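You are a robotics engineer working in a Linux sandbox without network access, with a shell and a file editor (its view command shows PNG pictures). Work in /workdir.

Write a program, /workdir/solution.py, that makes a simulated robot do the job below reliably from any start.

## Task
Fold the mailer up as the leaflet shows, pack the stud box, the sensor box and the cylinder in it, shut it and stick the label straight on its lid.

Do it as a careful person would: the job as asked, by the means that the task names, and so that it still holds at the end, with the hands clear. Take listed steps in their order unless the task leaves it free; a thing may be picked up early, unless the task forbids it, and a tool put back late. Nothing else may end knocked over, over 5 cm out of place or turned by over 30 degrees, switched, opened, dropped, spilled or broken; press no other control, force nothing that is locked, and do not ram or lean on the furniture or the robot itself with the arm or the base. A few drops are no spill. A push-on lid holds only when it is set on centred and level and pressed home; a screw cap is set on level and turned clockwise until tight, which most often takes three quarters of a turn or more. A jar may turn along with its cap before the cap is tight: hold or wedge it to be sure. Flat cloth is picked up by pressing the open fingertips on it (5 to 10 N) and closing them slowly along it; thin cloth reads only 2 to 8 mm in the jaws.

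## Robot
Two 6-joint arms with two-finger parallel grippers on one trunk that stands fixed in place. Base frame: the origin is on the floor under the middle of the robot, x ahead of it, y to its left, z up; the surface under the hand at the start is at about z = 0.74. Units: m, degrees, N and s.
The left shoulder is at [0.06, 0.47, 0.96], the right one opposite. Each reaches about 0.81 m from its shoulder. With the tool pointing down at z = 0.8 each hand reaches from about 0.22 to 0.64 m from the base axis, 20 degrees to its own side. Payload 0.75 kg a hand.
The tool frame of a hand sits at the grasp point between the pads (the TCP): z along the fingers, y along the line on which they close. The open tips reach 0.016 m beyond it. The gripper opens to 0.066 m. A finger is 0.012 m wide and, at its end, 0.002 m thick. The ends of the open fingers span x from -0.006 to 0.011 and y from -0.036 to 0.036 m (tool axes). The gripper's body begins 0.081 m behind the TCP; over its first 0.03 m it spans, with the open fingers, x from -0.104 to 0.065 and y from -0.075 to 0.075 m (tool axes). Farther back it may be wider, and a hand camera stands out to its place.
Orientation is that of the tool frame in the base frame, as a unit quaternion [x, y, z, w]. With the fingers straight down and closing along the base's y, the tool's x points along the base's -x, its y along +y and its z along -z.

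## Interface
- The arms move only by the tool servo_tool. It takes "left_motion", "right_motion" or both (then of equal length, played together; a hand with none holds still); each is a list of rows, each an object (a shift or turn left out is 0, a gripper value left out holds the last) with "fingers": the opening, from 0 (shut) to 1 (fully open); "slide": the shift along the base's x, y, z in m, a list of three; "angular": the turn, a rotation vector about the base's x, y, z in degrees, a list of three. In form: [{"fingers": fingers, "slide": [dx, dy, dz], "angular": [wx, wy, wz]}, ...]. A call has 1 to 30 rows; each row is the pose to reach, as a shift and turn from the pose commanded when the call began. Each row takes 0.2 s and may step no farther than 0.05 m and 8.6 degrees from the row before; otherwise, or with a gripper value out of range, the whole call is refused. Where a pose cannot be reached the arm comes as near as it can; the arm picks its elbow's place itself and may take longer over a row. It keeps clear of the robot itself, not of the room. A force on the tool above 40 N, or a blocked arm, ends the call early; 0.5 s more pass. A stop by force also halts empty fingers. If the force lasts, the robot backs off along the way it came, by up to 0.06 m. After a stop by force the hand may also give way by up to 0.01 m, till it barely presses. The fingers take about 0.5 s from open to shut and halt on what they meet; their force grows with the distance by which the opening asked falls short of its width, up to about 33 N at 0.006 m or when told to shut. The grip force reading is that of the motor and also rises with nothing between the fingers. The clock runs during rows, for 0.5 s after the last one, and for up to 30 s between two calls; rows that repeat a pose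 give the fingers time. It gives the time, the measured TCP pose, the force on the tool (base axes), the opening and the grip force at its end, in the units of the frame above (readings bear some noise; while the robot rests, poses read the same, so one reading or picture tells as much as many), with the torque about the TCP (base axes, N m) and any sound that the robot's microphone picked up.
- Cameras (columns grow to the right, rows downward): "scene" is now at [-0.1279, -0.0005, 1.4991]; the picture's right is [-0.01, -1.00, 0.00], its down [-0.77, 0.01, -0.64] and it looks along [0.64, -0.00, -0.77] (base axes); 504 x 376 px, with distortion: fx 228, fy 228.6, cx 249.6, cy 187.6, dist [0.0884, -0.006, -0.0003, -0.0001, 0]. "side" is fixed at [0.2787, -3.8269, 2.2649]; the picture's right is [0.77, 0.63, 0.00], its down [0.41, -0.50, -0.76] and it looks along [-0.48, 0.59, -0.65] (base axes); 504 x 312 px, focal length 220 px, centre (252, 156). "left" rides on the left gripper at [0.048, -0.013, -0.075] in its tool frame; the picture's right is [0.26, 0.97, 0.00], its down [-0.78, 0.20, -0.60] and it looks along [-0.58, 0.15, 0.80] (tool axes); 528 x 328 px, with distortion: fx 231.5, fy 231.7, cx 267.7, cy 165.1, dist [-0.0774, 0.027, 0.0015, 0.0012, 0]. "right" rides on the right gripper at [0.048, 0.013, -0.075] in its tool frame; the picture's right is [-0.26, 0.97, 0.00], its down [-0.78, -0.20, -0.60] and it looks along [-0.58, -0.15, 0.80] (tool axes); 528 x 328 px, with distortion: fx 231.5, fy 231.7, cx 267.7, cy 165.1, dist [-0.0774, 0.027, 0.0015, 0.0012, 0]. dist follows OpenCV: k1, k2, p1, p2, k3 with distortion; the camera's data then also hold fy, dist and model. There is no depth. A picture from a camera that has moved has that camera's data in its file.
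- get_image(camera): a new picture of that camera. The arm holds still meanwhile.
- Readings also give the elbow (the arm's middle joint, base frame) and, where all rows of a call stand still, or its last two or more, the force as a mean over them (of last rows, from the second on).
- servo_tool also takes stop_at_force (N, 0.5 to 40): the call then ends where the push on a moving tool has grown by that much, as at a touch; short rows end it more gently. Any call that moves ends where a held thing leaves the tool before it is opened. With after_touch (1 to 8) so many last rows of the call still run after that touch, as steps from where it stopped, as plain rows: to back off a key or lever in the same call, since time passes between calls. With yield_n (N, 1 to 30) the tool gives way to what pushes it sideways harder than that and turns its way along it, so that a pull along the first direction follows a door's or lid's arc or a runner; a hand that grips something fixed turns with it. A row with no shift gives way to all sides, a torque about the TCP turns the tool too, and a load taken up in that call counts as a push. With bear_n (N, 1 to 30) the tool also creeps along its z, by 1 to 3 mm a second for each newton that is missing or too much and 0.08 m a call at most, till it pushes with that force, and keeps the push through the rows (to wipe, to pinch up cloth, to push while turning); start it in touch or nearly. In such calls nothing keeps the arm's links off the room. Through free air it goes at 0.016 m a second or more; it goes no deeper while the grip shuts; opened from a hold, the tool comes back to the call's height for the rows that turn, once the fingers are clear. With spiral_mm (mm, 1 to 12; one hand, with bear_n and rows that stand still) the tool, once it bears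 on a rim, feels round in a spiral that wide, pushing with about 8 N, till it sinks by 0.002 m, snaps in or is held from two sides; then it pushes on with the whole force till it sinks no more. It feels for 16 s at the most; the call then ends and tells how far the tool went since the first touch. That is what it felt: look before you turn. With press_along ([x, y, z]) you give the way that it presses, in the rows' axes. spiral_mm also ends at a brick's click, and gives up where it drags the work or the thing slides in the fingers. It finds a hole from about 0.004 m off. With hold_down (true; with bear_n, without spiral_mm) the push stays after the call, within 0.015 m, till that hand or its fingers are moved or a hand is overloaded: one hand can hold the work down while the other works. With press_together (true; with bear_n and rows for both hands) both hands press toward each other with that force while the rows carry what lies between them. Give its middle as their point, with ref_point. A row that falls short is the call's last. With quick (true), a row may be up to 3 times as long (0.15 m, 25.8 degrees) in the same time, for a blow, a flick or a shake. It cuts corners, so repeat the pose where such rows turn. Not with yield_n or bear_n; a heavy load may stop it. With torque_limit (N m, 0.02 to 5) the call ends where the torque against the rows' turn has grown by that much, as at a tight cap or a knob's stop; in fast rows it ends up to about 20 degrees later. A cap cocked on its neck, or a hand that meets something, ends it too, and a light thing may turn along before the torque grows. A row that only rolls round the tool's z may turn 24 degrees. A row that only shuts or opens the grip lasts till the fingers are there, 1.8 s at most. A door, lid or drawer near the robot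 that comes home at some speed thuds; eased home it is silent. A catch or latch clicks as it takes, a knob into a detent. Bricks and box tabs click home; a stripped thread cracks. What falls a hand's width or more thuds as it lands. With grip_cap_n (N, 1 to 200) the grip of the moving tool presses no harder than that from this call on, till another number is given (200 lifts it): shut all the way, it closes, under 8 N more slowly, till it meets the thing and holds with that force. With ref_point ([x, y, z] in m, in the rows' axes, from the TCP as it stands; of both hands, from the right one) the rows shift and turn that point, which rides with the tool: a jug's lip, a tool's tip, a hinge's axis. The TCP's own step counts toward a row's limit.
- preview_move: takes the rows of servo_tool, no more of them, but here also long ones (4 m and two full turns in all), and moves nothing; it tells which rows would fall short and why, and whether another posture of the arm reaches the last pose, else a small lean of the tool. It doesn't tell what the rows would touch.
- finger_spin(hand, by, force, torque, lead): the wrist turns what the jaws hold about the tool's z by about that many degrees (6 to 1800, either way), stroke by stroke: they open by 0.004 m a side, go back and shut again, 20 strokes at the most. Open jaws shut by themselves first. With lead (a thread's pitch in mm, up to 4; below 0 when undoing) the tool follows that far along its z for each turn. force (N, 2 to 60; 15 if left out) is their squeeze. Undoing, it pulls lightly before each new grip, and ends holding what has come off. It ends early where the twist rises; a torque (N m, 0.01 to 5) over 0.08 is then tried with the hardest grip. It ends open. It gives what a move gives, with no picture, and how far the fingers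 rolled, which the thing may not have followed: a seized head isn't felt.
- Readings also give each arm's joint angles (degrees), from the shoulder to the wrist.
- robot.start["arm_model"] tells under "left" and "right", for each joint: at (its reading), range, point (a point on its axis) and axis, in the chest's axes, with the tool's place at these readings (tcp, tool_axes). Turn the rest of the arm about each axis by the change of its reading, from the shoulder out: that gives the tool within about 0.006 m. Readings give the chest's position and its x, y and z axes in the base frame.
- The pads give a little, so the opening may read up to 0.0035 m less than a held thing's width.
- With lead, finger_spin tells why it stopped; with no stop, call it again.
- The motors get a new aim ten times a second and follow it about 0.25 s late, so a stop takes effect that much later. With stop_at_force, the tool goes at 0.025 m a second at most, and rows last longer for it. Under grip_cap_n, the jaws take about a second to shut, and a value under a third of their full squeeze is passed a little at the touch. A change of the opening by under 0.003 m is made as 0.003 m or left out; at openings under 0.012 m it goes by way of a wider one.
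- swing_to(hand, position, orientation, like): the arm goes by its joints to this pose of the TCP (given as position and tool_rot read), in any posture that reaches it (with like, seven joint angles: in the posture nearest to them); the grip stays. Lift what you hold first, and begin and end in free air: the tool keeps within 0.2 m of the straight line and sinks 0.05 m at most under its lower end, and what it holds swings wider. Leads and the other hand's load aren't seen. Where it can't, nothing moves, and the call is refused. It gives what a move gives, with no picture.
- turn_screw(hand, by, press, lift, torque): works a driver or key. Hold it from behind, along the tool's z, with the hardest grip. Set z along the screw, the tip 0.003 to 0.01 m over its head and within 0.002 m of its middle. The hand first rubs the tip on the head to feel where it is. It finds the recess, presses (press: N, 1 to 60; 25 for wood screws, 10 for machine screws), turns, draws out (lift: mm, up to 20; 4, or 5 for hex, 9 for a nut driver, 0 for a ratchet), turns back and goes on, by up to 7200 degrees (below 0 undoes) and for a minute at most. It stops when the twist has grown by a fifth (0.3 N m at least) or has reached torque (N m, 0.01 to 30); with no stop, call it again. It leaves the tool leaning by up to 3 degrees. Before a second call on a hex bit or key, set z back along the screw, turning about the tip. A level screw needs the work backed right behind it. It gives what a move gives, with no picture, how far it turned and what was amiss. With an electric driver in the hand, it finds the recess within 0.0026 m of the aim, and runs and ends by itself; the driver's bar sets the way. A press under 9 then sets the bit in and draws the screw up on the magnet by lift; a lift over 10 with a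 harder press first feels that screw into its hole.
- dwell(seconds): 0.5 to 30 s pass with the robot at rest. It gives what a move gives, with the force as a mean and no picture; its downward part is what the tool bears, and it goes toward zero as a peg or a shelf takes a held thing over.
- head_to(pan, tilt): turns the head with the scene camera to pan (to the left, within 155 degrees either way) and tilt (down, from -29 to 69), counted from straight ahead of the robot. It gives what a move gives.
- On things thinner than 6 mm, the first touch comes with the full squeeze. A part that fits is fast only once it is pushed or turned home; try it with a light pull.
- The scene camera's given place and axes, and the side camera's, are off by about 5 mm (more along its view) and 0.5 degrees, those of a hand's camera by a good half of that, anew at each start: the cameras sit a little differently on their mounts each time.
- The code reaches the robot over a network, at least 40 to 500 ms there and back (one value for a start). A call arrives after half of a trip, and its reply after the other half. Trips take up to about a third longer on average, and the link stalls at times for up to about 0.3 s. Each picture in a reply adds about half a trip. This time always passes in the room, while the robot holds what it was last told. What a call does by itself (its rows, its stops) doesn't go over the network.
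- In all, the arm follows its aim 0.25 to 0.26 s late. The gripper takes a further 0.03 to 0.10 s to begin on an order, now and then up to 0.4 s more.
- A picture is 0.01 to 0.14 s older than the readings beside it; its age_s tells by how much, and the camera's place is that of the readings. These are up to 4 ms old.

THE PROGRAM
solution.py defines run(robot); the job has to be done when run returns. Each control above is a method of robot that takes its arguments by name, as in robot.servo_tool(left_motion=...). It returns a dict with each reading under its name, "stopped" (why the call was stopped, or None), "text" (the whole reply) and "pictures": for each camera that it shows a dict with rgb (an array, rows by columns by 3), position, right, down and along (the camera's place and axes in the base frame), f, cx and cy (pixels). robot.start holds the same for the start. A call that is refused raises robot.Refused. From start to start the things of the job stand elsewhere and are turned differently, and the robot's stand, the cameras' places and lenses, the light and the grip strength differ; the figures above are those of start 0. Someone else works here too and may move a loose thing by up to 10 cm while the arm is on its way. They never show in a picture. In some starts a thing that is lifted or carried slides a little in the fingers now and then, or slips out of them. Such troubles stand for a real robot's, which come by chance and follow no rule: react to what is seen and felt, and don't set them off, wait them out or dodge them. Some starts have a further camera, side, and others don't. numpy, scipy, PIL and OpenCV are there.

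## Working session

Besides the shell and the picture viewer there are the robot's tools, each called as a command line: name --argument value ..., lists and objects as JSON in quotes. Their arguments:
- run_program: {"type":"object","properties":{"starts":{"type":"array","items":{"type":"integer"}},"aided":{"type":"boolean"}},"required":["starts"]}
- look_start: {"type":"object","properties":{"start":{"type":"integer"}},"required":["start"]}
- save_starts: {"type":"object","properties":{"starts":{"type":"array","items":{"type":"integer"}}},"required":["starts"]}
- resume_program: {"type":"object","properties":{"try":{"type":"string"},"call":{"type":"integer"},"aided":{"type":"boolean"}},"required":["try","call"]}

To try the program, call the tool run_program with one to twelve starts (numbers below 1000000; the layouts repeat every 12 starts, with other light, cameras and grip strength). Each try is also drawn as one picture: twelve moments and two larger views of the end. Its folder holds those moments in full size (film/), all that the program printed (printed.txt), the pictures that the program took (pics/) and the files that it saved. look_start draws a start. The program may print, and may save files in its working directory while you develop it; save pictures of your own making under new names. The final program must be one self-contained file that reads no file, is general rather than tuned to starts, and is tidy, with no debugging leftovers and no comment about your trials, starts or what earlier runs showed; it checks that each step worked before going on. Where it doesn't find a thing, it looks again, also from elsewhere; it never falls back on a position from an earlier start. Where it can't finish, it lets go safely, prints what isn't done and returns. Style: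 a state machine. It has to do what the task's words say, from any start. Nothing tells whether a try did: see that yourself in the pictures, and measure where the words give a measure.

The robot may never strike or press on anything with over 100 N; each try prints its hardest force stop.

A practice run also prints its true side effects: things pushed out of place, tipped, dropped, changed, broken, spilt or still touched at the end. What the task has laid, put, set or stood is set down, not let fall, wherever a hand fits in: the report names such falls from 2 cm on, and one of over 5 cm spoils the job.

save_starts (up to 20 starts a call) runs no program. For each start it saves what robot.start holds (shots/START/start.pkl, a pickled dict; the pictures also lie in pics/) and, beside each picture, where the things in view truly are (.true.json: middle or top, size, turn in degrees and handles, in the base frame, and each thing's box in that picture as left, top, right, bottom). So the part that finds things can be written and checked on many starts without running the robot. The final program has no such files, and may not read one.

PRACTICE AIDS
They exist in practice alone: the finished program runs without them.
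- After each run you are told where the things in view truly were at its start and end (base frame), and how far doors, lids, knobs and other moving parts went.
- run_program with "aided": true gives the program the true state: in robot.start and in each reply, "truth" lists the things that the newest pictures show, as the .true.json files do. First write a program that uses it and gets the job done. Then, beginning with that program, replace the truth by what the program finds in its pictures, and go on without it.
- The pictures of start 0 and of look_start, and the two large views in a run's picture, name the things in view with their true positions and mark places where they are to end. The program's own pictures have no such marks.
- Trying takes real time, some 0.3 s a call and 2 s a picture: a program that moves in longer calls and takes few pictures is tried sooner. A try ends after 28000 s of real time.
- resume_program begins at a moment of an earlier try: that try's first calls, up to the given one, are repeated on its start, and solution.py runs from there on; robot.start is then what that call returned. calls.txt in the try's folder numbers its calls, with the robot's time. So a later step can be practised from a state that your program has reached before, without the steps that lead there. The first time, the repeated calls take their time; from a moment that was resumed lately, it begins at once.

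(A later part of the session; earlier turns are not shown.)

View /workdir/pics/scenes0.png

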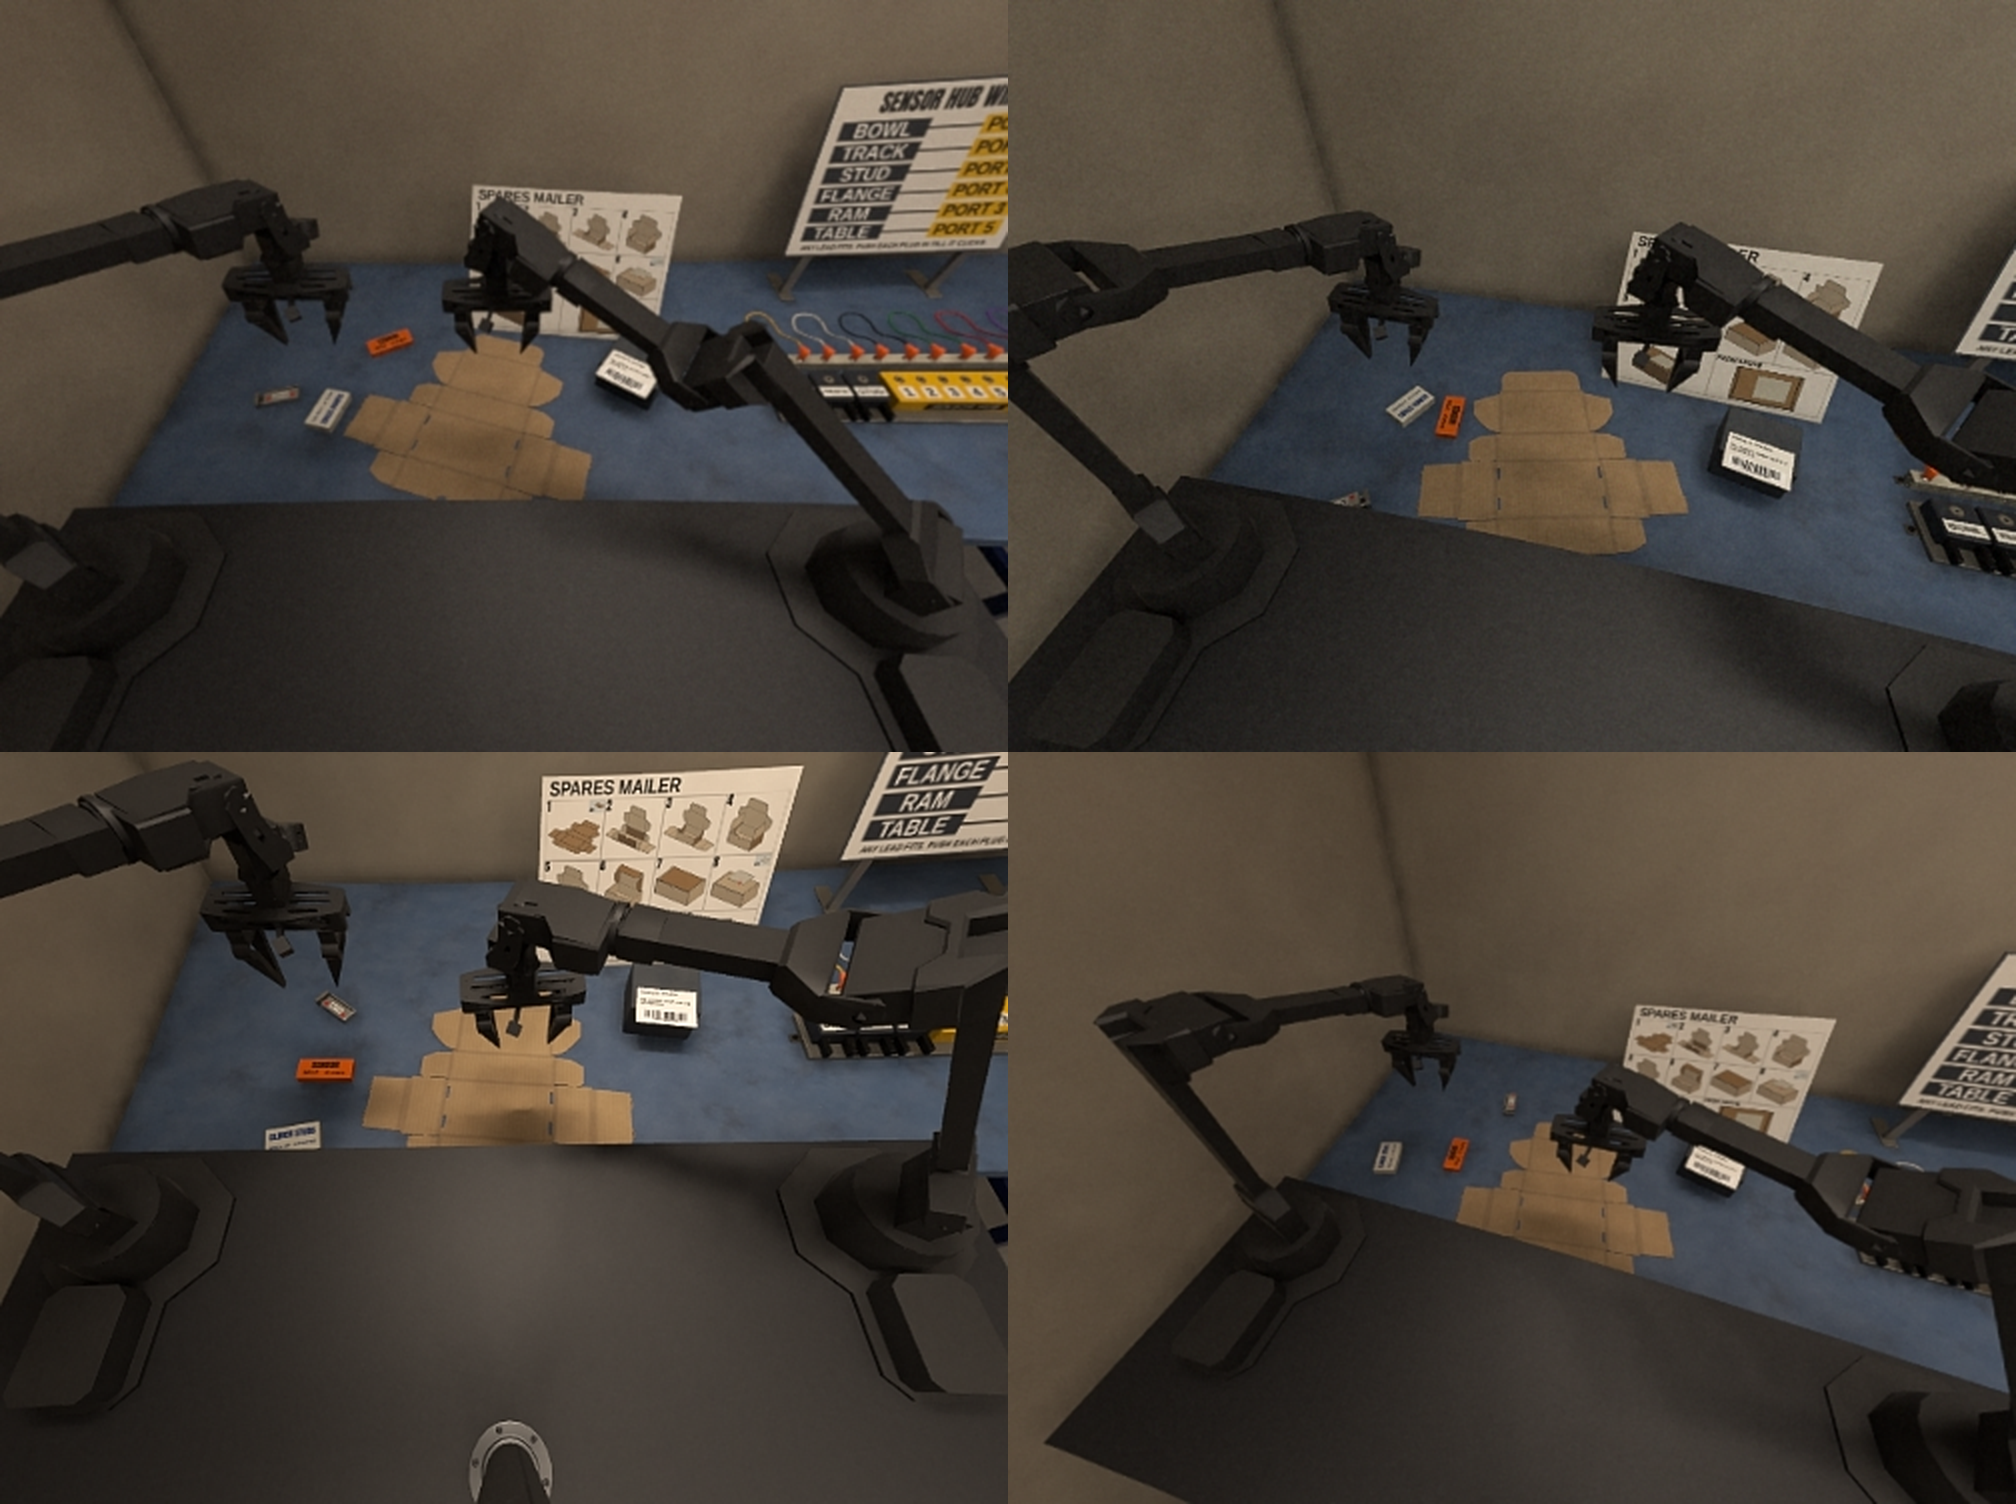

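View /workdir/pics/scenes1.png

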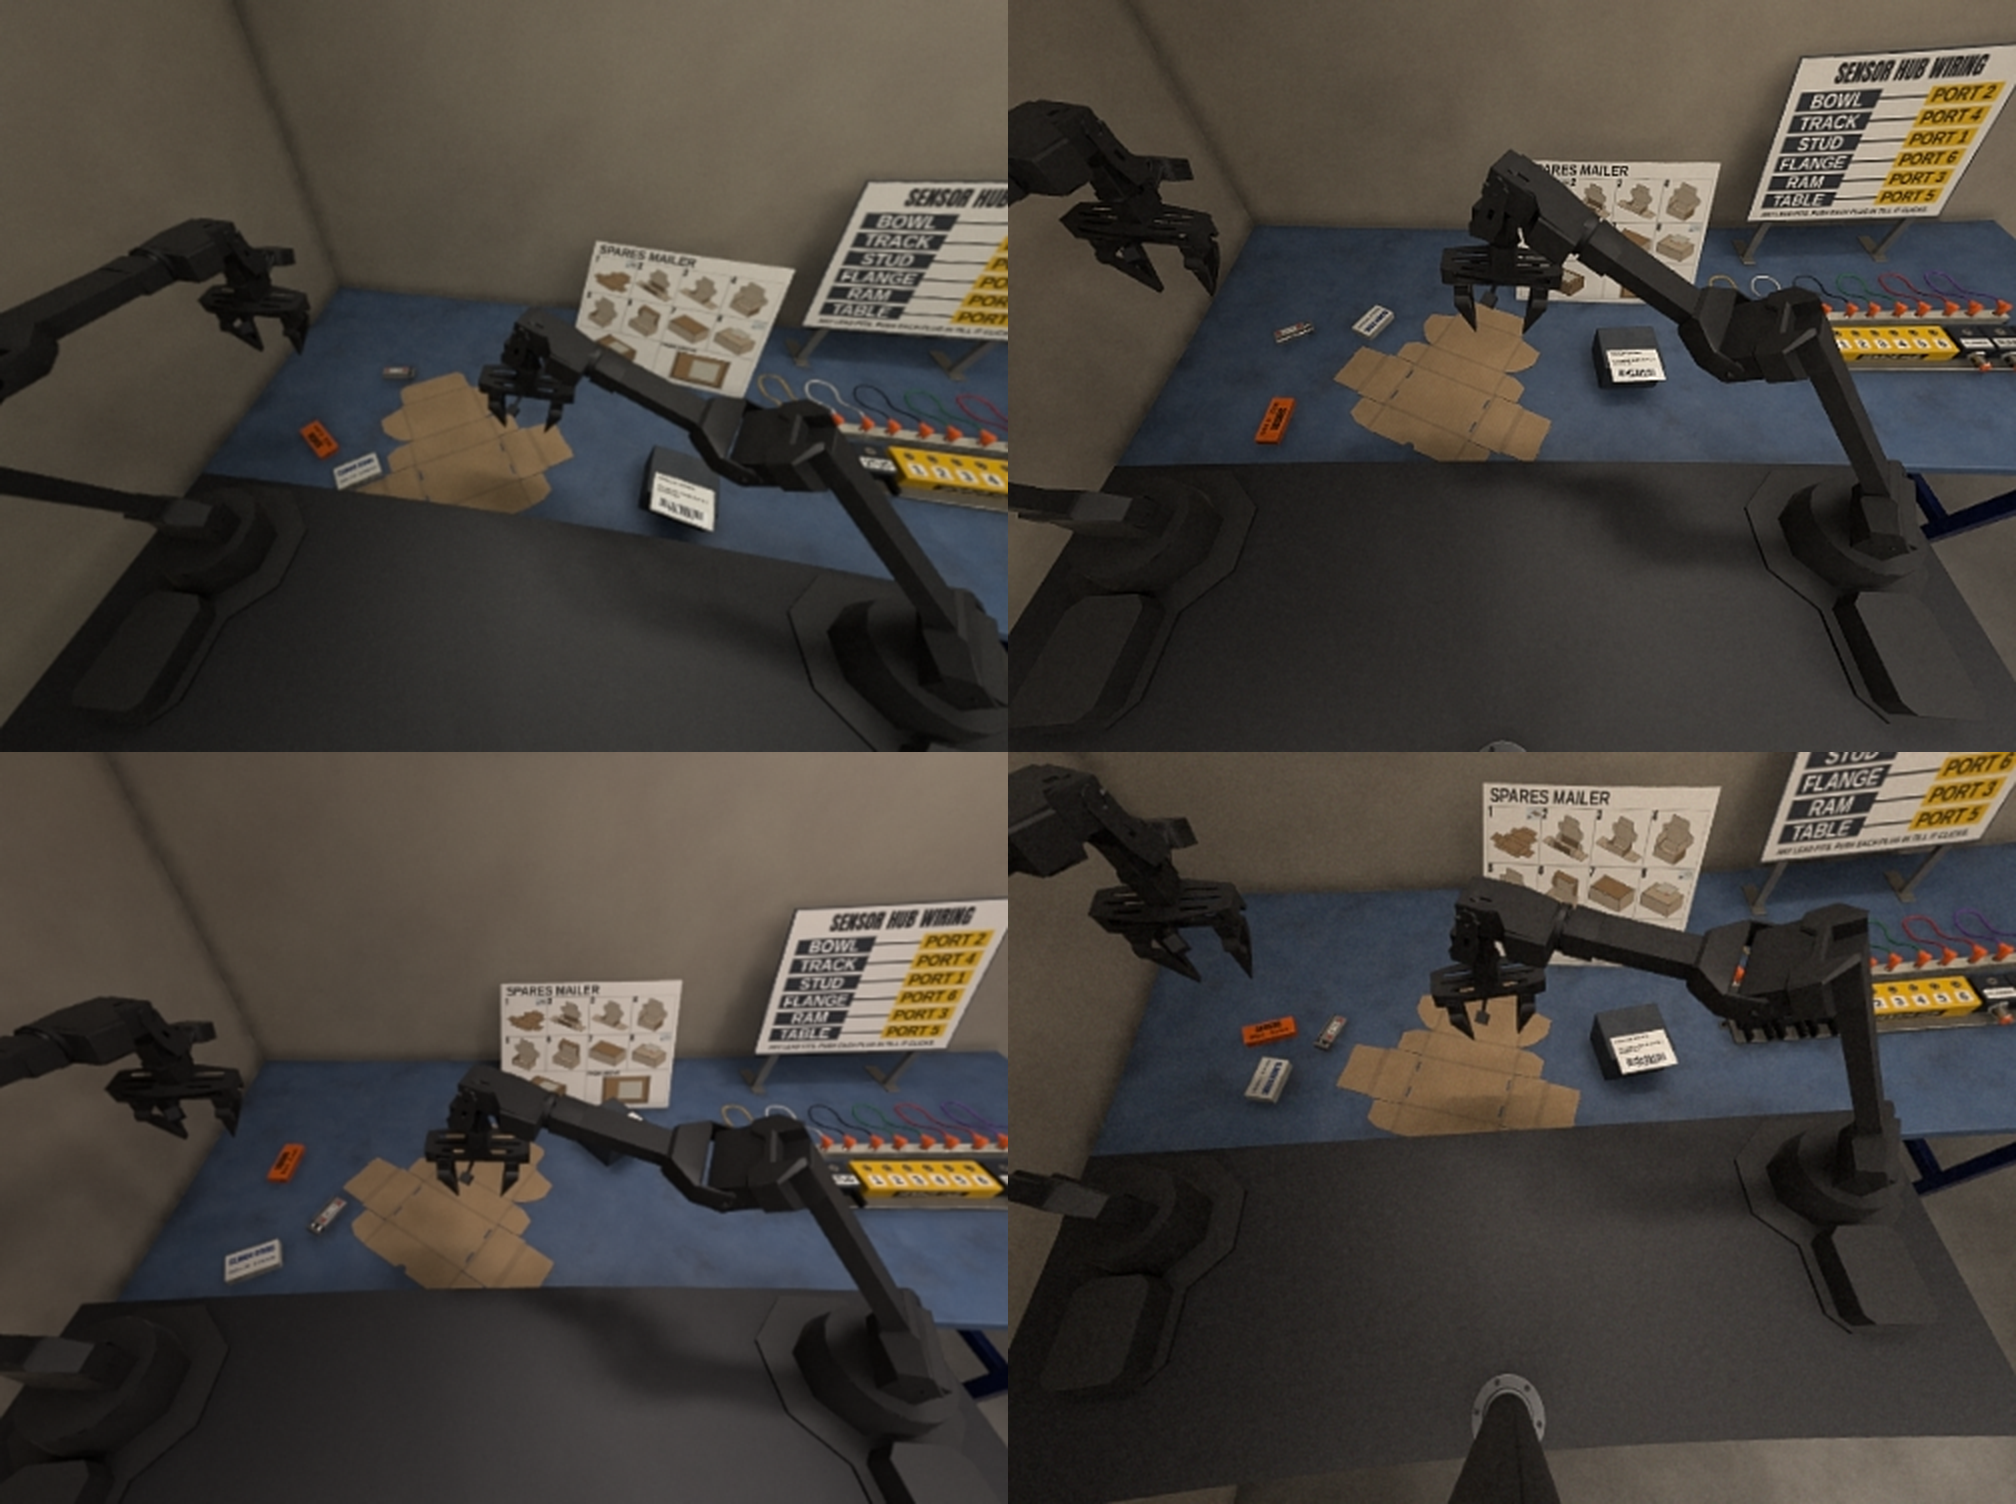

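View /workdir/pics/scenes2.png

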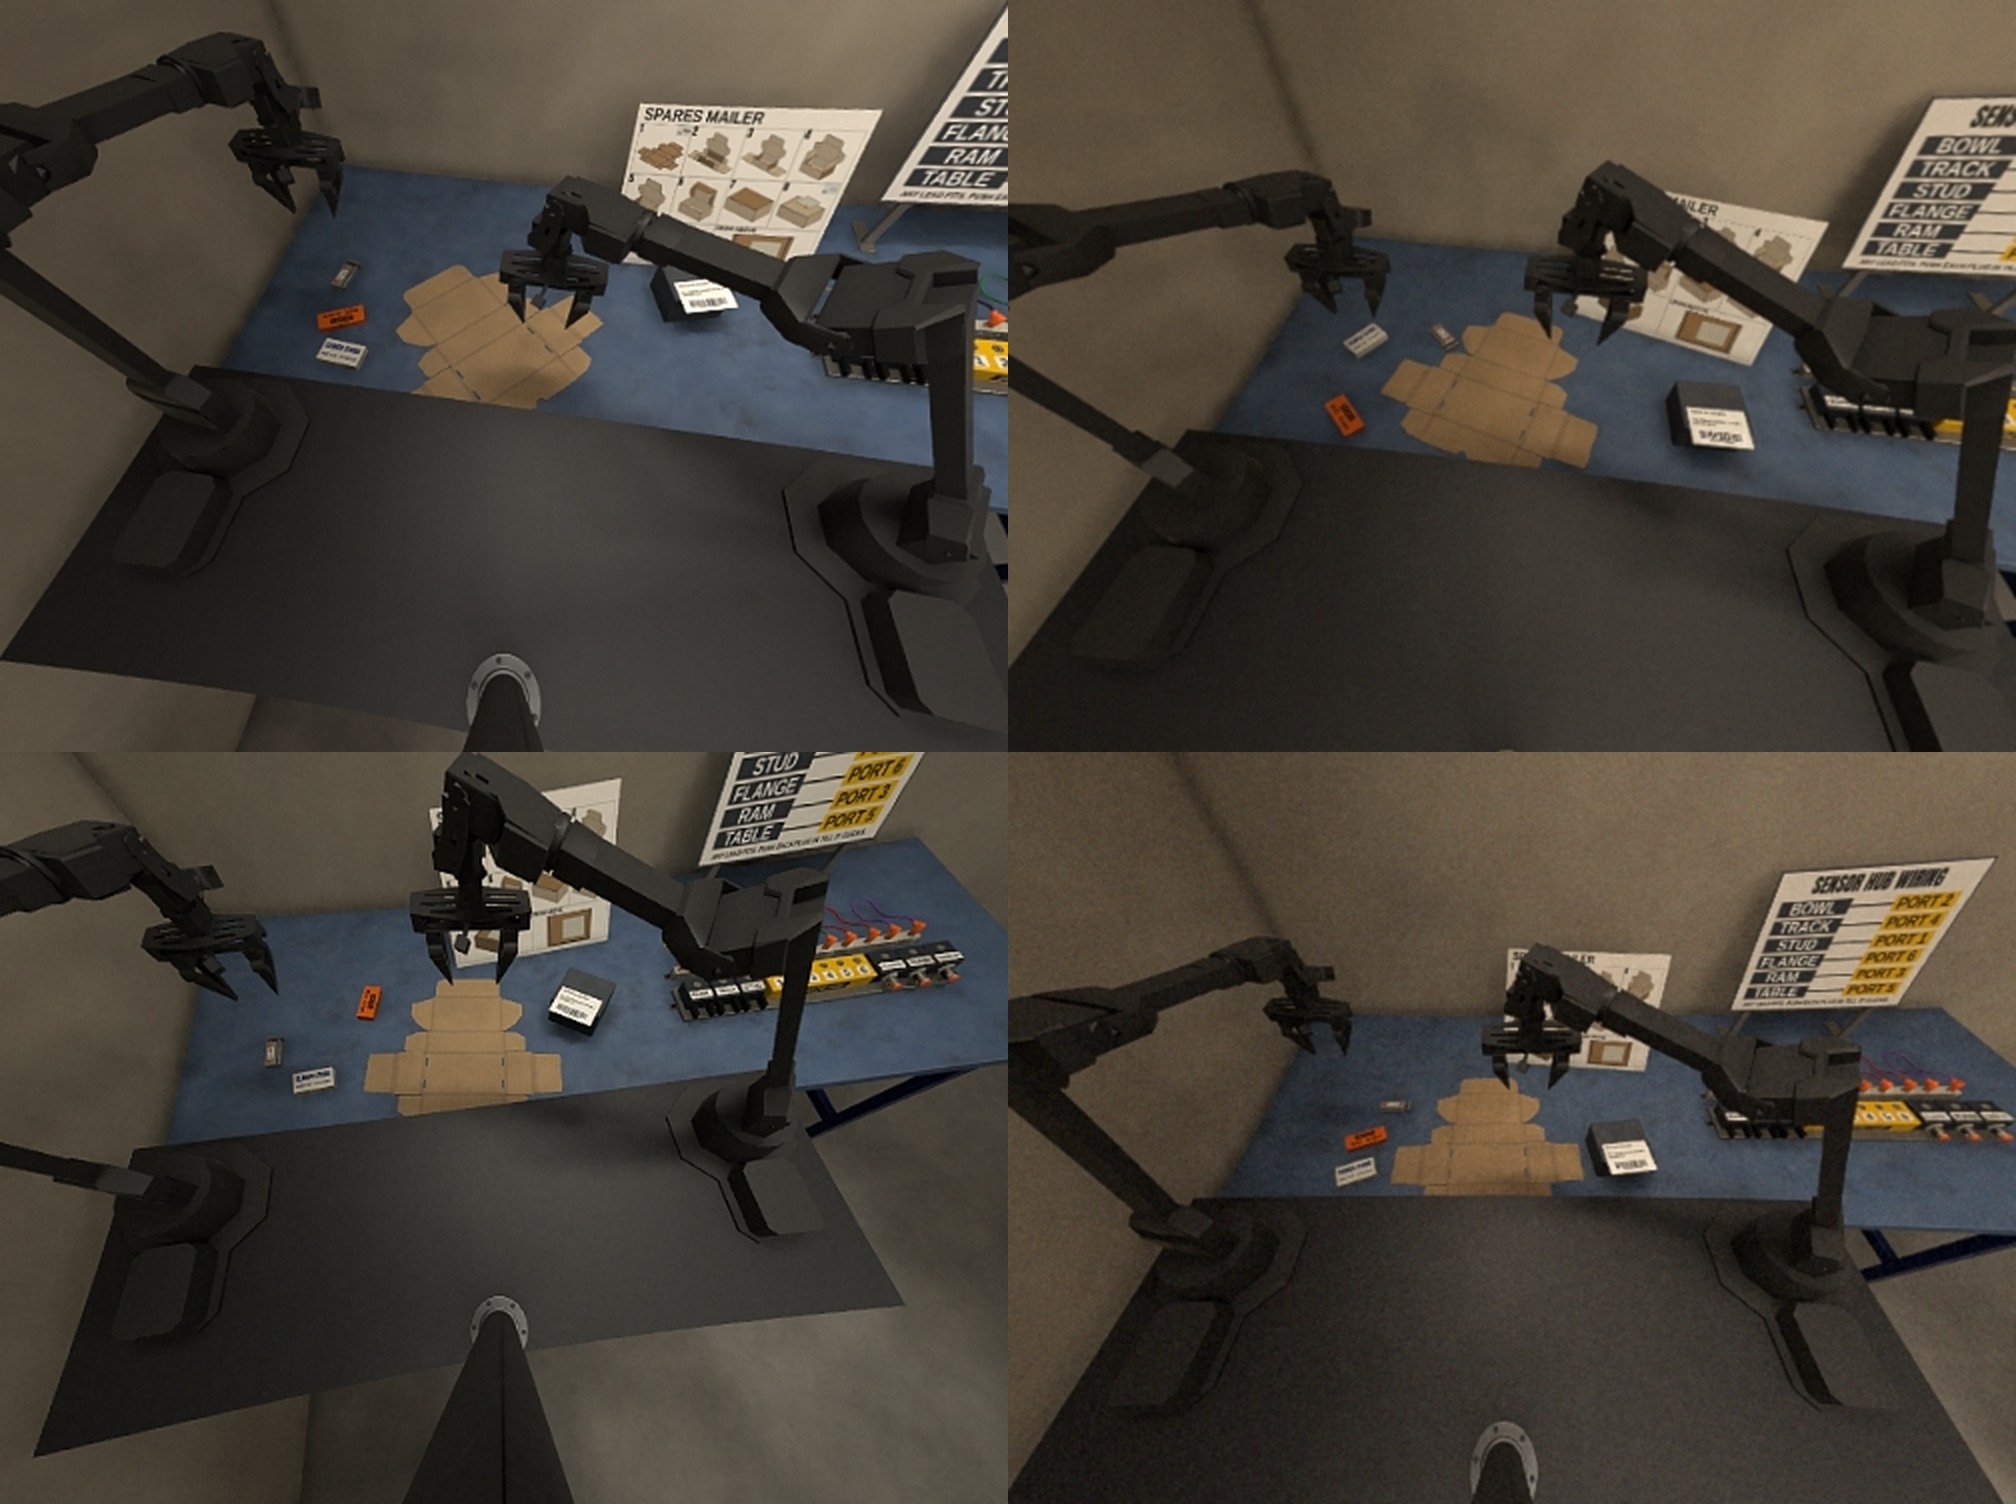

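```bash
cd /workdir; python3 -c "
import json,glob,numpy as np,pickle
from collections import defaultdict
D=defaultdict(list)
for s in range(12):
    seen={}
    for f in sorted(glob.glob(f'shots/{s}/pics/*.true.json')):
        for t in json.load(open(f))['things']:
            seen[t['name']]=t
    m=seen['mailer'];c=np.array(m['centre']);a=np.radians(m['yaw']+90)
    R=np.array([[np.cos(a),-np.sin(a),0],[np.sin(a),np.cos(a),0],[0,0,1]])
    for n,t in seen.items():
        if 'pivot' in t:
            D[n].append(np.r_[(np.array(t['centre'])-c)@R,(np.array(t['pivot'])-c)@R,np.array(t['axis'])@R/1000,((np.array(t['handles'][0])-c)@R if 'handles' in t else np.zeros(3)),np.array(t['shut_open'])/1000])
    d=pickle.load(open(f'shots/{s}/start.pkl','rb'))
    print(s,d['left_position'],d['right_position'],d['head pan, tilt'],d['pictures']['scene']['position'],d['pictures']['scene']['f'],d['pictures']['left']['f'],d['left_grip_width'])
np.set_printoptions(precision=1,suppress=True,linewidth=200)
for n,v in sorted(D.items()): print(n.ljust(26),len(v),np.mean(v,0)*1000)
"
```

```text
0 [0.3569, 0.2726, 1.0073] [0.3541, 0.0026, 0.9875] [-0.4, 50.2] [-1.2790e-01 -5.0000e-04  1.4991e+00] 228.0 231.5 0.0659
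1 [0.3618, 0.3053, 0.9838] [0.3486, -0.0612, 1.0186] [11.8, 46.8] [-0.1264  0.0169  1.5039] 241.8 231.5 0.0659
2 [0.3381, 0.2462, 1.0144] [0.2875, -0.0273, 0.9489] [-0.1, 62.2] [-0.1413 -0.      1.4839] 245.1 231.5 0.0659
3 [0.401, 0.3589, 0.9727] [0.2892, -0.0013, 0.9495] [16.6, 48.2] [-0.1294  0.0231  1.5019] 184.7 231.5 0.066
4 [0.3343, 0.4686, 1.0261] [0.2861, 0.0396, 0.9474] [8.3, 46.8] [-0.1256  0.012   1.5039] 201.9 231.5 0.0659
5 [0.3536, 0.4527, 1.0547] [0.2905, 0.006, 1.0488] [0.2, 53.7] [-1.3150e-01  3.0000e-04  1.4943e+00] 215.7 231.5 0.0659
6 [0.3699, 0.4445, 1.0003] [0.2888, 0.0246, 0.9488] [-0.7, 46.7] [-1.2460e-01 -9.0000e-04  1.5041e+00] 215.7 231.5 0.0659
7 [0.3544, 0.3553, 1.0239] [0.2892, -0.005, 0.9491] [-3.6, 63.1] [-0.1414 -0.0041  1.4808] 225.7 231.5 0.066
8 [0.411, 0.4121, 1.0085] [0.2891, 0.0089, 0.9482] [8.6, 59.9] [-0.1393  0.0103  1.4866] 212.7 231.5 0.0659
9 [0.3669, 0.3359, 0.9787] [0.2887, -0.0286, 1.0531] [7.6, 53.0] [-0.1314  0.0101  1.4954] 206.5 231.5 0.066
10 [0.3793, 0.3428, 0.9846] [0.2884, -0.0321, 1.0623] [-7.4, 66.6] [-0.1473 -0.0077  1.4791] 178.5 231.5 0.0659
11 [0.4581, 0.3828, 0.9718] [0.2874, -0.0401, 1.0567] [-0.7, 54.1] [-1.3190e-01 -8.0000e-04  1.4939e+00] 175.5 231.5 0.066
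mailer back wall           9 [87.9  0.2  0.  56.3  0.1  0.   0.  -1.   0.   0.   0.   0.  90.   0. ]
mailer front wall          10 [-87.8  -0.1   0.  -56.6  -0.1   0.   -0.    1.    0.    0.    0.    0.   90.    0. ]
mailer left back ear       8 [ 86.6 120.    0.   88.4  94.9   0.    1.    0.    0.   82.4 139.3   0.   90.    0. ]
mailer left front ear      5 [-86.4 120.4   0.  -88.6  95.4   0.    1.   -0.    0.  -82.5 139.4   0.   90.    0. ]
mailer left inner wall     6 [  0.2 199.2   0.    0.3 168.1   0.    1.    0.    0.    0.4 222.5   0.   90.    0. ]
mailer left lid wing       4 [174.5 110.1   0.  172.6  86.9   0.    1.    0.    0.  186.  133.2   0.   90.    0. ]
mailer left outer wall     10 [ -0.4 130.    0.   -0.6  98.4   0.    1.    0.    0.    0.    0.    0.   90.    0. ]
mailer left wall top       5 [  0.2 164.8   0.    0.1 161.5   0.    1.   -0.    0.    0.    0.    0.   90.    0. ]
mailer lid                 5 [174.4   0.4   0.  119.5   0.5   0.    0.   -1.    0.    0.    0.    0.   90.    0. ]
mailer right back ear      11 [  86.5 -119.9    0.    88.5  -94.9    0.    -1.    -0.     0.    82.7 -139.4    0.    90.     0. ]
mailer right front ear     9 [ -86.7 -120.     0.   -88.8  -94.9    0.    -1.    -0.     0.   -82.9 -139.5    0.    90.     0. ]
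mailer right inner wall    10 [  -0.1 -199.     0.    -0.2 -168.1    0.    -1.    -0.     0.     0.1 -222.5    0.    90.     0. ]
mailer right lid wing      4 [ 174.7 -109.9    0.   172.9  -86.7    0.    -1.    -0.     0.   186.3 -132.8    0.    90.     0. ]
mailer right outer wall    12 [  -0.1 -130.     0.    -0.1  -98.2    0.    -1.    -0.     0.     0.     0.     0.    90.     0. ]
mailer right wall top      12 [  -0.1 -165.     0.    -0.2 -161.2    0.    -1.    -0.     0.     0.     0.     0.    90.     0. ]
```

```bash
cd /workdir; cat > solution.py <<'E'
import numpy as np, pickle
from scipy.spatial.transform import Rotation as Rot
D=np.diag([-1.,1,-1])
def run(robot):
    cmd={h:[np.array(robot.start[h+'_position']),Rot.from_quat(robot.start[h+'_tool_rot'])] for h in('left','right')}
    def go(h,p,R,f=None):
        p=np.array(p);p0,R0=cmd[h]
        rv=(R*R0.inv()).as_rotvec(degrees=True)
        n=int(max(np.linalg.norm(p-p0)/0.04,np.linalg.norm(rv)/8))+1
        rows=[{'slide':list((p-p0)*i/n),'angular':list(rv*i/n)} for i in range(1,n+1)]
        if f is not None: rows[0]['fingers']=f
        r=robot.servo_tool(**{h+'_motion':rows})
        cmd[h]=[p,R]
        print(h,'cmd',p,'err',np.round((np.array(r[h+'_position'])-p)*1000,1),np.round((Rot.from_quat(r[h+'_tool_rot'])*R.inv()).as_rotvec(degrees=True),2),r['stopped'],r[h+'_contact_force'],list(r['pictures']))
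        return r
    R0=Rot.from_matrix(D)
    r=go('right',[0.45,-0.12,0.95],Rot.from_euler('y',-30,degrees=True)*R0)
    print(r['text']); print(r.keys())
    r=robot.get_image(camera='right'); print(r['text']);print(r.get('truth'))
    go('right',[0.56,-0.12,0.92],Rot.from_euler('y',-35,degrees=True)*R0)
    robot.get_image(camera='right')
    go('right',[0.60,-0.07,0.93],Rot.from_euler('y',-35,degrees=True)*R0)
    robot.get_image(camera='right')
    go('right',[0.60,-0.19,0.93],Rot.from_euler('y',-35,degrees=True)*R0)
    robot.get_image(camera='right')
    go('right',[0.58,-0.12,0.85],Rot.from_euler('y',-35,degrees=True)*R0)
    robot.get_image(camera='right')
    go('right',[0.33,-0.25,0.95],R0)
    robot.get_image(camera='right')
    go('right',[0.33,-0.25,0.86],R0,0)
    robot.get_image(camera='right')
    go('left',[0.33,0.06,0.95],Rot.from_euler('y',30,degrees=True)*R0)
    robot.get_image(camera='left')
    robot.get_image(camera='scene')
    print(robot.preview_move(left_motion=[{'slide':[0,-0.5,0]}]))
E
```

```text
(no output)
```

run_program --starts '[0]' --aided true

```text
start 0: the program ran to its end; ended at 18 s after 18 calls; force stops 0; side effects: none; picture: runs/002_start0/film.png
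truly, at the start (base frame, m): mailer middle [0.329, 0.059, 0.741], turned -108.0 degrees; stud box middle [0.405, 0.331, 0.749], turned 165.0 degrees; mailer inside top [0.333, 0.058, 0.743], turned -108.0 degrees; sensor box middle [0.588, 0.24, 0.748], turned -63.0 degrees; cylinder middle [0.439, 0.439, 0.748], turned 104.0 degrees; label middle [0.444, -0.253, 0.815], turned -125.0 degrees; mailer back wall middle [0.413, 0.032, 0.741], turned to -0.0 degrees (shut 90.0, open 0.0); mailer right back ear middle [0.374, -0.082, 0.741], turned to 0.0 degrees (shut 90.0, open 0.0); mailer right outer wall middle [0.289, -0.064, 0.741], turned to -0.0 degrees (shut 90.0, open 0.0); mailer left inner wall middle [0.391, 0.249, 0.741], turned to 0.0 degrees (shut 90.0, open 0.0); mailer left wall top middle [0.38, 0.216, 0.741], turned to 0.0 degrees (shut 90.0, open 0.0); mailer right wall top middle [0.278, -0.098, 0.741], turned to 0.0 degrees (shut 90.0, open 0.0); mailer left outer wall middle [0.369, 0.183, 0.741], turned to -0.0 degrees (shut 90.0, open 0.0); mailer lid middle [0.495, 0.005, 0.741], turned to -0.0 degrees (shut 90.0, open 0.0); mailer front wall middle [0.246, 0.086, 0.741], turned to 0.0 degrees (shut 90.0, open 0.0); mailer left front ear middle [0.284, 0.2, 0.741], turned to -0.0 degrees (shut 90.0, open 0.0)
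truly, at the end (base frame, m): mailer middle [0.329, 0.059, 0.741], turned -108.0 degrees; stud box middle [0.405, 0.331, 0.749], turned 165.0 degrees; mailer inside top [0.333, 0.058, 0.743], turned -108.0 degrees; sensor box middle [0.588, 0.24, 0.748], turned -63.0 degrees; cylinder middle [0.439, 0.439, 0.748], turned 104.0 degrees; label middle [0.444, -0.253, 0.815], turned -125.0 degrees; label feeder middle [0.48, -0.279, 0.777], turned -125.0 degrees; mailer right inner wall middle [0.267, -0.13, 0.741], turned to 0.0 degrees (shut 90.0, open 0.0); mailer right wall top middle [0.278, -0.098, 0.741], turned to 0.0 degrees (shut 90.0, open 0.0); mailer right back ear middle [0.374, -0.082, 0.741], turned to 0.0 degrees (shut 90.0, open 0.0); mailer back wall middle [0.413, 0.032, 0.741], turned to -0.0 degrees (shut 90.0, open 0.0); mailer front wall middle [0.246, 0.086, 0.741], turned to 0.0 degrees (shut 90.0, open 0.0); mailer right outer wall middle [0.289, -0.064, 0.741], turned to -0.0 degrees (shut 90.0, open 0.0); mailer left outer wall middle [0.369, 0.183, 0.741], turned to -0.0 degrees (shut 90.0, open 0.0); mailer right lid wing middle [0.461, -0.1, 0.741], turned to 0.0 degrees (shut 90.0, open 0.0); mailer left back ear middle [0.449, 0.146, 0.741], turned to 0.0 degrees (shut 90.0, open 0.0)
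truly, parts that move: mailer back wall turns from 90 (shut) to 0 (open) degrees: -0 at the start, -0 to -0 on the way, -0 at the end; mailer right back ear turns from 90 (shut) to 0 (open) degrees: 0 at the start, 0 to 0 on the way, 0 at the end; mailer right outer wall turns from 90 (shut) to 0 (open) degrees: -0 at the start, -0 to -0 on the way, -0 at the end; mailer left inner wall turns from 90 (shut) to 0 (open) degrees: 0 at the start, 0 to 0 on the way, 0 at the end; mailer left wall top turns from 90 (shut) to 0 (open) degrees: 0 at the start, 0 to 0 on the way, 0 at the end; mailer right wall top turns from 90 (shut) to 0 (open) degrees: 0 at the start, 0 to 0 on the way, 0 at the end; mailer left outer wall turns from 90 (shut) to 0 (open) degrees: -0 at the start, -0 to -0 on the way, -0 at the end; mailer lid turns from 90 (shut) to 0 (open) degrees: -0 at the start, -0 to -0 on the way, -0 at the end
_z': [0.74, 0.758]}, {'name': 'mailer inside', 'top': [0.333, 0.058, 0.743], 'size': [0.152, 0.086], 'yaw': -108.0}, {'name': 'sensor box', 'centre': [0.588, 0.24, 0.748], 'size': [0.095, 0.04, 0.016], 'yaw': -63.0, 'tilt': 0, 'foot_top_z': [0.74, 0.756]}, {'name': 'cylinder', 'centre': [0.439, 0.439, 0.748], 'size': [0.08, 0.032, 0.016], 'yaw': 104.0, 'tilt': 0, 'foot_top_z': [0.74, 0.756]}, {'name': 'label', 'centre': [0.444, -0.253, 0.815], 'size': [0.1, 0.076, 0.0], 'yaw': -125.0, 'tilt': 0, 'foot_top_z': [0.815, 0.816]}, {'name': 'label feeder', 'centre': [0.48, -0.279, 0.777], 'size': [0.12, 0.118, 0.075], 'yaw': -125.0, 'tilt': 0, 'foot_top_z': [0.74, 0.815]}, {'name': 'mailer right inner wall', 'centre': [0.267, -0.13, 0.741], 'handles': [[0.26, -0.152, 0.741]], 'moves': 'turns', 'axis': [-0.95, 0.31, 0.0], 'pivot': [0.277, -0.101, 0.741], 'now': 0.0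, 'shut_open': [90.0, 0.0]}, {'name': 'mailer right wall top', 'centre': [0.278, -0.098, 0.741], 'moves': 'turns', 'axis': [-0.95, 0.31, 0.0], 'pivot': [0.279, -0.094, 0.741], 'now': 0.0, 'shut_open': [90.0, 0.0]}, {'name': 'mailer right back ear', 'centre': [0.374, -0.082, 0.741], 'handles': [[0.364, -0.099, 0.741]], 'moves': 'turns', 'axis': [-0.95, 0.31, 0.0], 'pivot': [0.384, -0.059, 0.741], 'now': 0.0, 'shut_open': [90.0, 0.0]}, {'name': 'mailer back wall', 'centre': [0.413, 0.032, 0.741], 'moves': 'turns', 'axis': [-0.31, -0.95, 0.0], 'pivot': [0.383, 0.042, 0.741], 'now': -0.0, 'shut_open': [90.0, 0.0]}, {'name': 'mailer front wall', 'centre': [0.246, 0.086, 0.741], 'moves': 'turns', 'axis': [0.31, 0.95, 0.0], 'pivot': [0.275, 0.077, 0.741], 'now': 0.0, 'shut_open': [90.0, 0.0]}, {'name': 'mailer right outer wall', 'centre': [0.289, -0.064, 0.741], 'moves': 'turns', 'axis': [-0.95, 0.31, 0.0], 'pivot': [0.299, -0.034, 0.741], 'now': -0.0, 'shut_open': [90.0, 0.0]}, {'name': 'mailer left outer wall', 'centre': [0.369, 0.183, 0.741], 'moves': 'turns', 'axis': [0.95, -0.31, 0.0], 'pivot': [0.359, 0.153, 0.741], 'now': -0.0, 'shut_open': [90.0, 0.0]}, {'name': 'mailer right lid wing', 'centre': [0.461, -0.1, 0.741], 'handles': [[0.465, -0.125, 0.741]], 'moves': 'turns', 'axis': [-0.95, 0.31, 0.0], 'pivot': [0.466, -0.077, 0.741], 'now': 0.0, 'shut_open': [90.0, 0.0]}, {'name': 'mailer left back ear', 'centre': [0.449, 0.146, 0.741], 'handles': [[0.451, 0.166, 0.741]], 'moves': 'turns', 'axis': [0.95, -0.31, 0.0], 'pivot': [0.443, 0.122, 0.741], 'now': 0.0, 'shut_open': [90.0, 0.0]}], 'pictures': {}}
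```

```bash
cd /workdir; ls runs runs/002_start0 runs/002_start0/*/; cat runs/002_start0/calls.txt; cut -c1-400 runs/002_start0/printed.txt | head -60
```

```text
runs:
002_start0

runs/002_start0:
calls.txt
film
film.png
pics
printed.txt
solution.py

runs/002_start0/film/:
00_0s.png
01_0s.png
02_6s.png
03_6s.png
04_6s.png
05_12s.png
06_12s.png
07_18s.png
08_18s.png
09_18s.png
10_18s.png
11_18s.png

runs/002_start0/pics/:
000_left.json
000_left.png
000_right.json
000_right.png
000_scene.json
000_scene.png
000_side.json
000_side.png
002_right.json
002_right.png
004_right.json
004_right.png
007_right.json
007_right.png
009_right.json
009_right.png
011_right.json
011_right.png
014_right.json
014_right.png
016_right.json
016_right.png
018_left.json
018_left.png
019_scene.json
019_scene.png
1 1.8 s servo_tool
2 2.3 s get_image
3 3.8 s servo_tool
4 4.1 s get_image
5 5.5 s servo_tool
6 5.9 s get_image
7 7.7 s servo_tool
8 8.0 s get_image
9 9.5 s servo_tool
10 9.7 s get_image
11 12.4 s servo_tool
12 12.8 s get_image
13 14.4 s servo_tool
14 14.7 s get_image
15 16.9 s servo_tool
16 17.1 s get_image
17 17.6 s get_image
18 18.0 s preview_move
right cmd [ 0.45 -0.12  0.95] err [ -3.4   1.5 -10.8] [-1.04  1.4   0.79] None [5.6, 6.2, -0.3] []
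time_s: 1.8
left_position: [0.3567, 0.2727, 1.0073]
left_tool_rot: [0.001, 1.0, 0.003, -0.004]
left_contact_force: [0.8, -0.3, 0.6]
left_ft_torque: [0.0, 0.05, -0.01]
left_grip_width: 0.0659
left_finger_force: 0.2
left_joint angles: [33.6, 0.6, 0.0, 99.4, 0.0, 80.5, 33.5]
left_elbow: [0.1121, 0.435, 1.2591]
right_position: [0.4466, -0.1185, 0.9392]
right_tool_rot: [-0.009, 0.969, -0.007, 0.247]
right_contact_force: [5.6, 6.2, -0.3]
right_ft_torque: [-0.07, 0.08, -0.03]
right_grip_width: 0.0659
right_finger_force: 0.1
right_joint angles: [50.5, 23.4, 0.0, 85.4, -27.0, 55.7, 61.8]
right_elbow: [0.1711, -0.336, 1.2121]
right joints allow a turn about the tool's z of: [110.0, -230.0]
chest position: [-0.0001, 0.0002, 0.96]
chest axes: [[1.0, 0.0, 0.0], [0.0, 1.0, 0.0], [0.0, 0.0, 1.0]]
head pan, tilt: [-0.4, 50.2]
dict_keys(['stopped', 'text', 'time_s', 'left_position', 'left_tool_rot', 'left_contact_force', 'left_ft_torque', 'left_grip_width', 'left_finger_force', 'left_joint angles', 'left_elbow', 'right_position', 'right_tool_rot', 'right_contact_force', 'right_ft_torque', 'right_grip_width', 'right_finger_force', 'right_joint angles', 'right_elbow', "right joints allow a turn about the tool's z of", 'ch
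taken
[{'name': 'mailer', 'centre': [0.329, 0.059, 0.741], 'size': [0.196, 0.113, 0.003], 'yaw': -108.0, 'tilt': 0, 'foot_top_z': [0.74, 0.743]}, {'name': 'stud box', 'centre': [0.405, 0.331, 0.749], 'size': [0.085, 0.05, 0.018], 'yaw': 165.0, 'tilt': 0, 'foot_top_z': [0.74, 0.758]}, {'name': 'mailer inside', 'top': [0.333, 0.058, 0.743], 'size': [0.152, 0.086], 'yaw': -108.0}, {'name': 'sensor box', 'c
right cmd [ 0.56 -0.12  0.92] err [-4.2 -3.   4.4] [0.05 0.31 0.62] None [-4.1, -3.5, -0.3] []
right cmd [ 0.6  -0.07  0.93] err [ 1.5 -1.9  5.5] [ 0.23 -0.06  0.79] None [-8.1, -7.2, -2.6] []
right cmd [ 0.6  -0.19  0.93] err [ -1.7  -2.1 -14.2] [-0.57  1.76  0.66] None [6.4, 3.8, -0.8] []
right cmd [ 0.58 -0.12  0.85] err [-4.8 -6.3  6.3] [0.26 0.45 0.68] None [-5.2, -3.9, 1.2] []
right cmd [ 0.33 -0.25  0.95] err [0.4 0.4 0.5] [0.46 0.   0.  ] None [3.4, 3.7, -1.1] []
right cmd [ 0.33 -0.25  0.86] err [-3.  -0.9 13.2] [ 1.26 -0.92  0.34] None [0.8, -0.3, 2.2] []
left cmd [0.33 0.06 0.95] err [-1.2  4.4 -2.1] [ 0.2  -0.68  0.3 ] None [-5.8, 5.8, -0.9] []
{'stopped': None, 'text': 'left hand would fall short: row 1 (row 1: the arm is stretched; short by 0.455 m and 0.0 degrees; no clear posture reaches the last pose from here)', 'left hand would fall short': 'row 1 (row 1: the arm is stretched; short by 0.455 m and 0.0 degrees; no clear posture reaches the last pose from here)', 'truth': [{'name': 'mailer', 'centre': [0.329, 0.059, 0.741], 'size': 
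```

View /workdir/runs/002_start0/film.png

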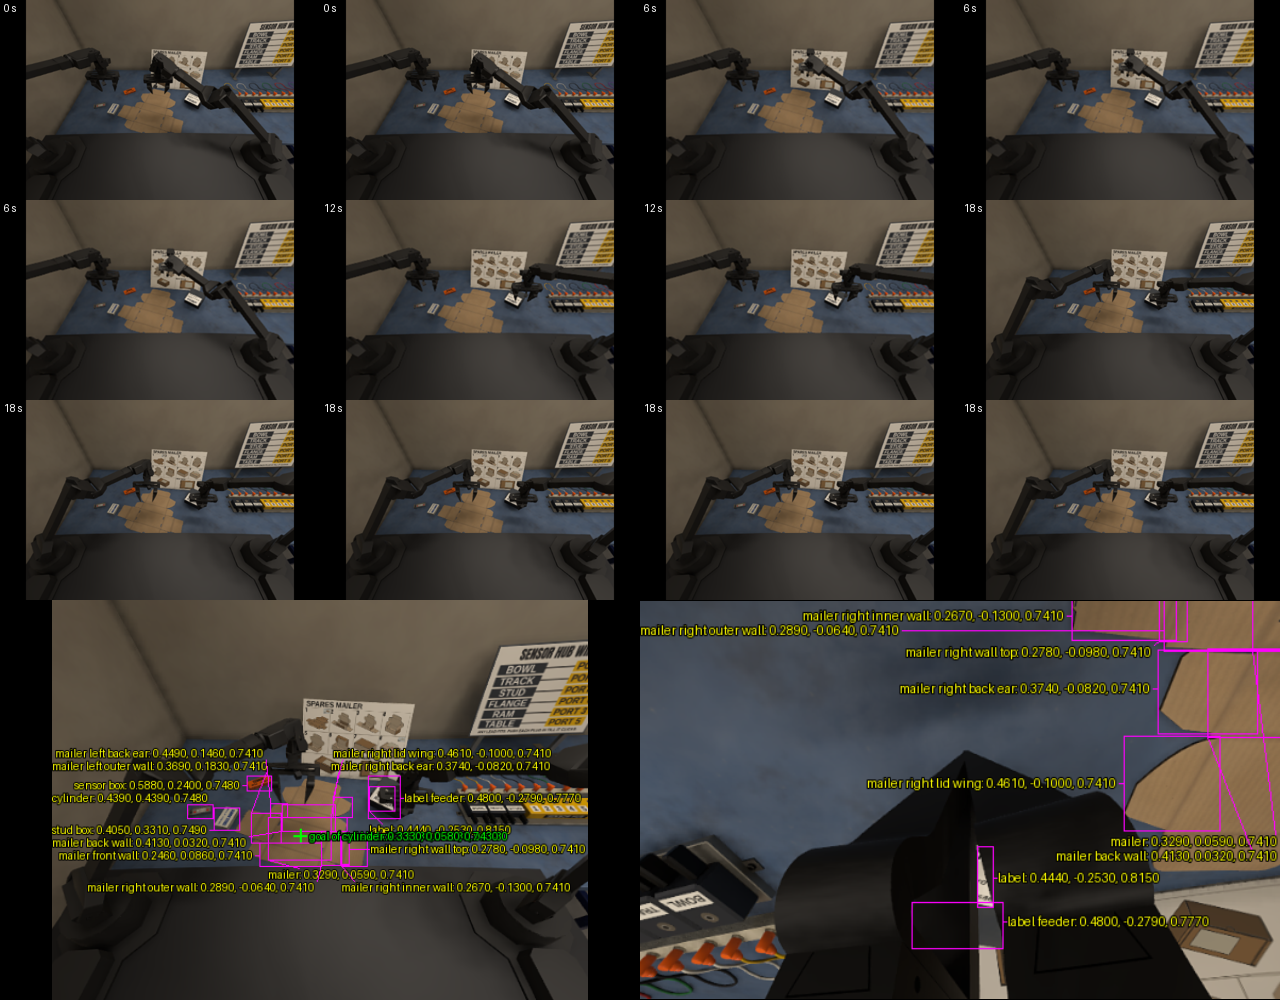

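```bash
cd /workdir; cat > mont.py <<'E'
import sys,glob
from PIL import Image,ImageDraw
# usage: mont.py out cols scale rot files...
out,cols,sc,rot=sys.argv[1],int(sys.argv[2]),float(sys.argv[3]),int(sys.argv[4])
fs=sys.argv[5:]
ims=[]
for f in fs:
    im=Image.open(f).convert('RGB')
    if rot and 'scene' not in f: im=im.rotate(rot,expand=True)
    im=im.resize((int(im.width*sc),int(im.height*sc)),Image.LANCZOS)
    ImageDraw.Draw(im).text((3,3),f.split('/')[-1],fill=(255,255,0))
    ims.append(im)
w=max(i.width for i in ims);h=max(i.height for i in ims)
W=Image.new('RGB',(w*cols,h*((len(ims)+cols-1)//cols)))
for i,im in enumerate(ims): W.paste(im,((i%cols)*w,(i//cols)*h))
W.save(out)
E
P=runs/002_start0/pics; python3 mont.py pics/m.png 2 1.8 180 $P/004_right.png $P/007_right.png $P/009_right.png $P/011_right.png
```

```text
(no output)
```

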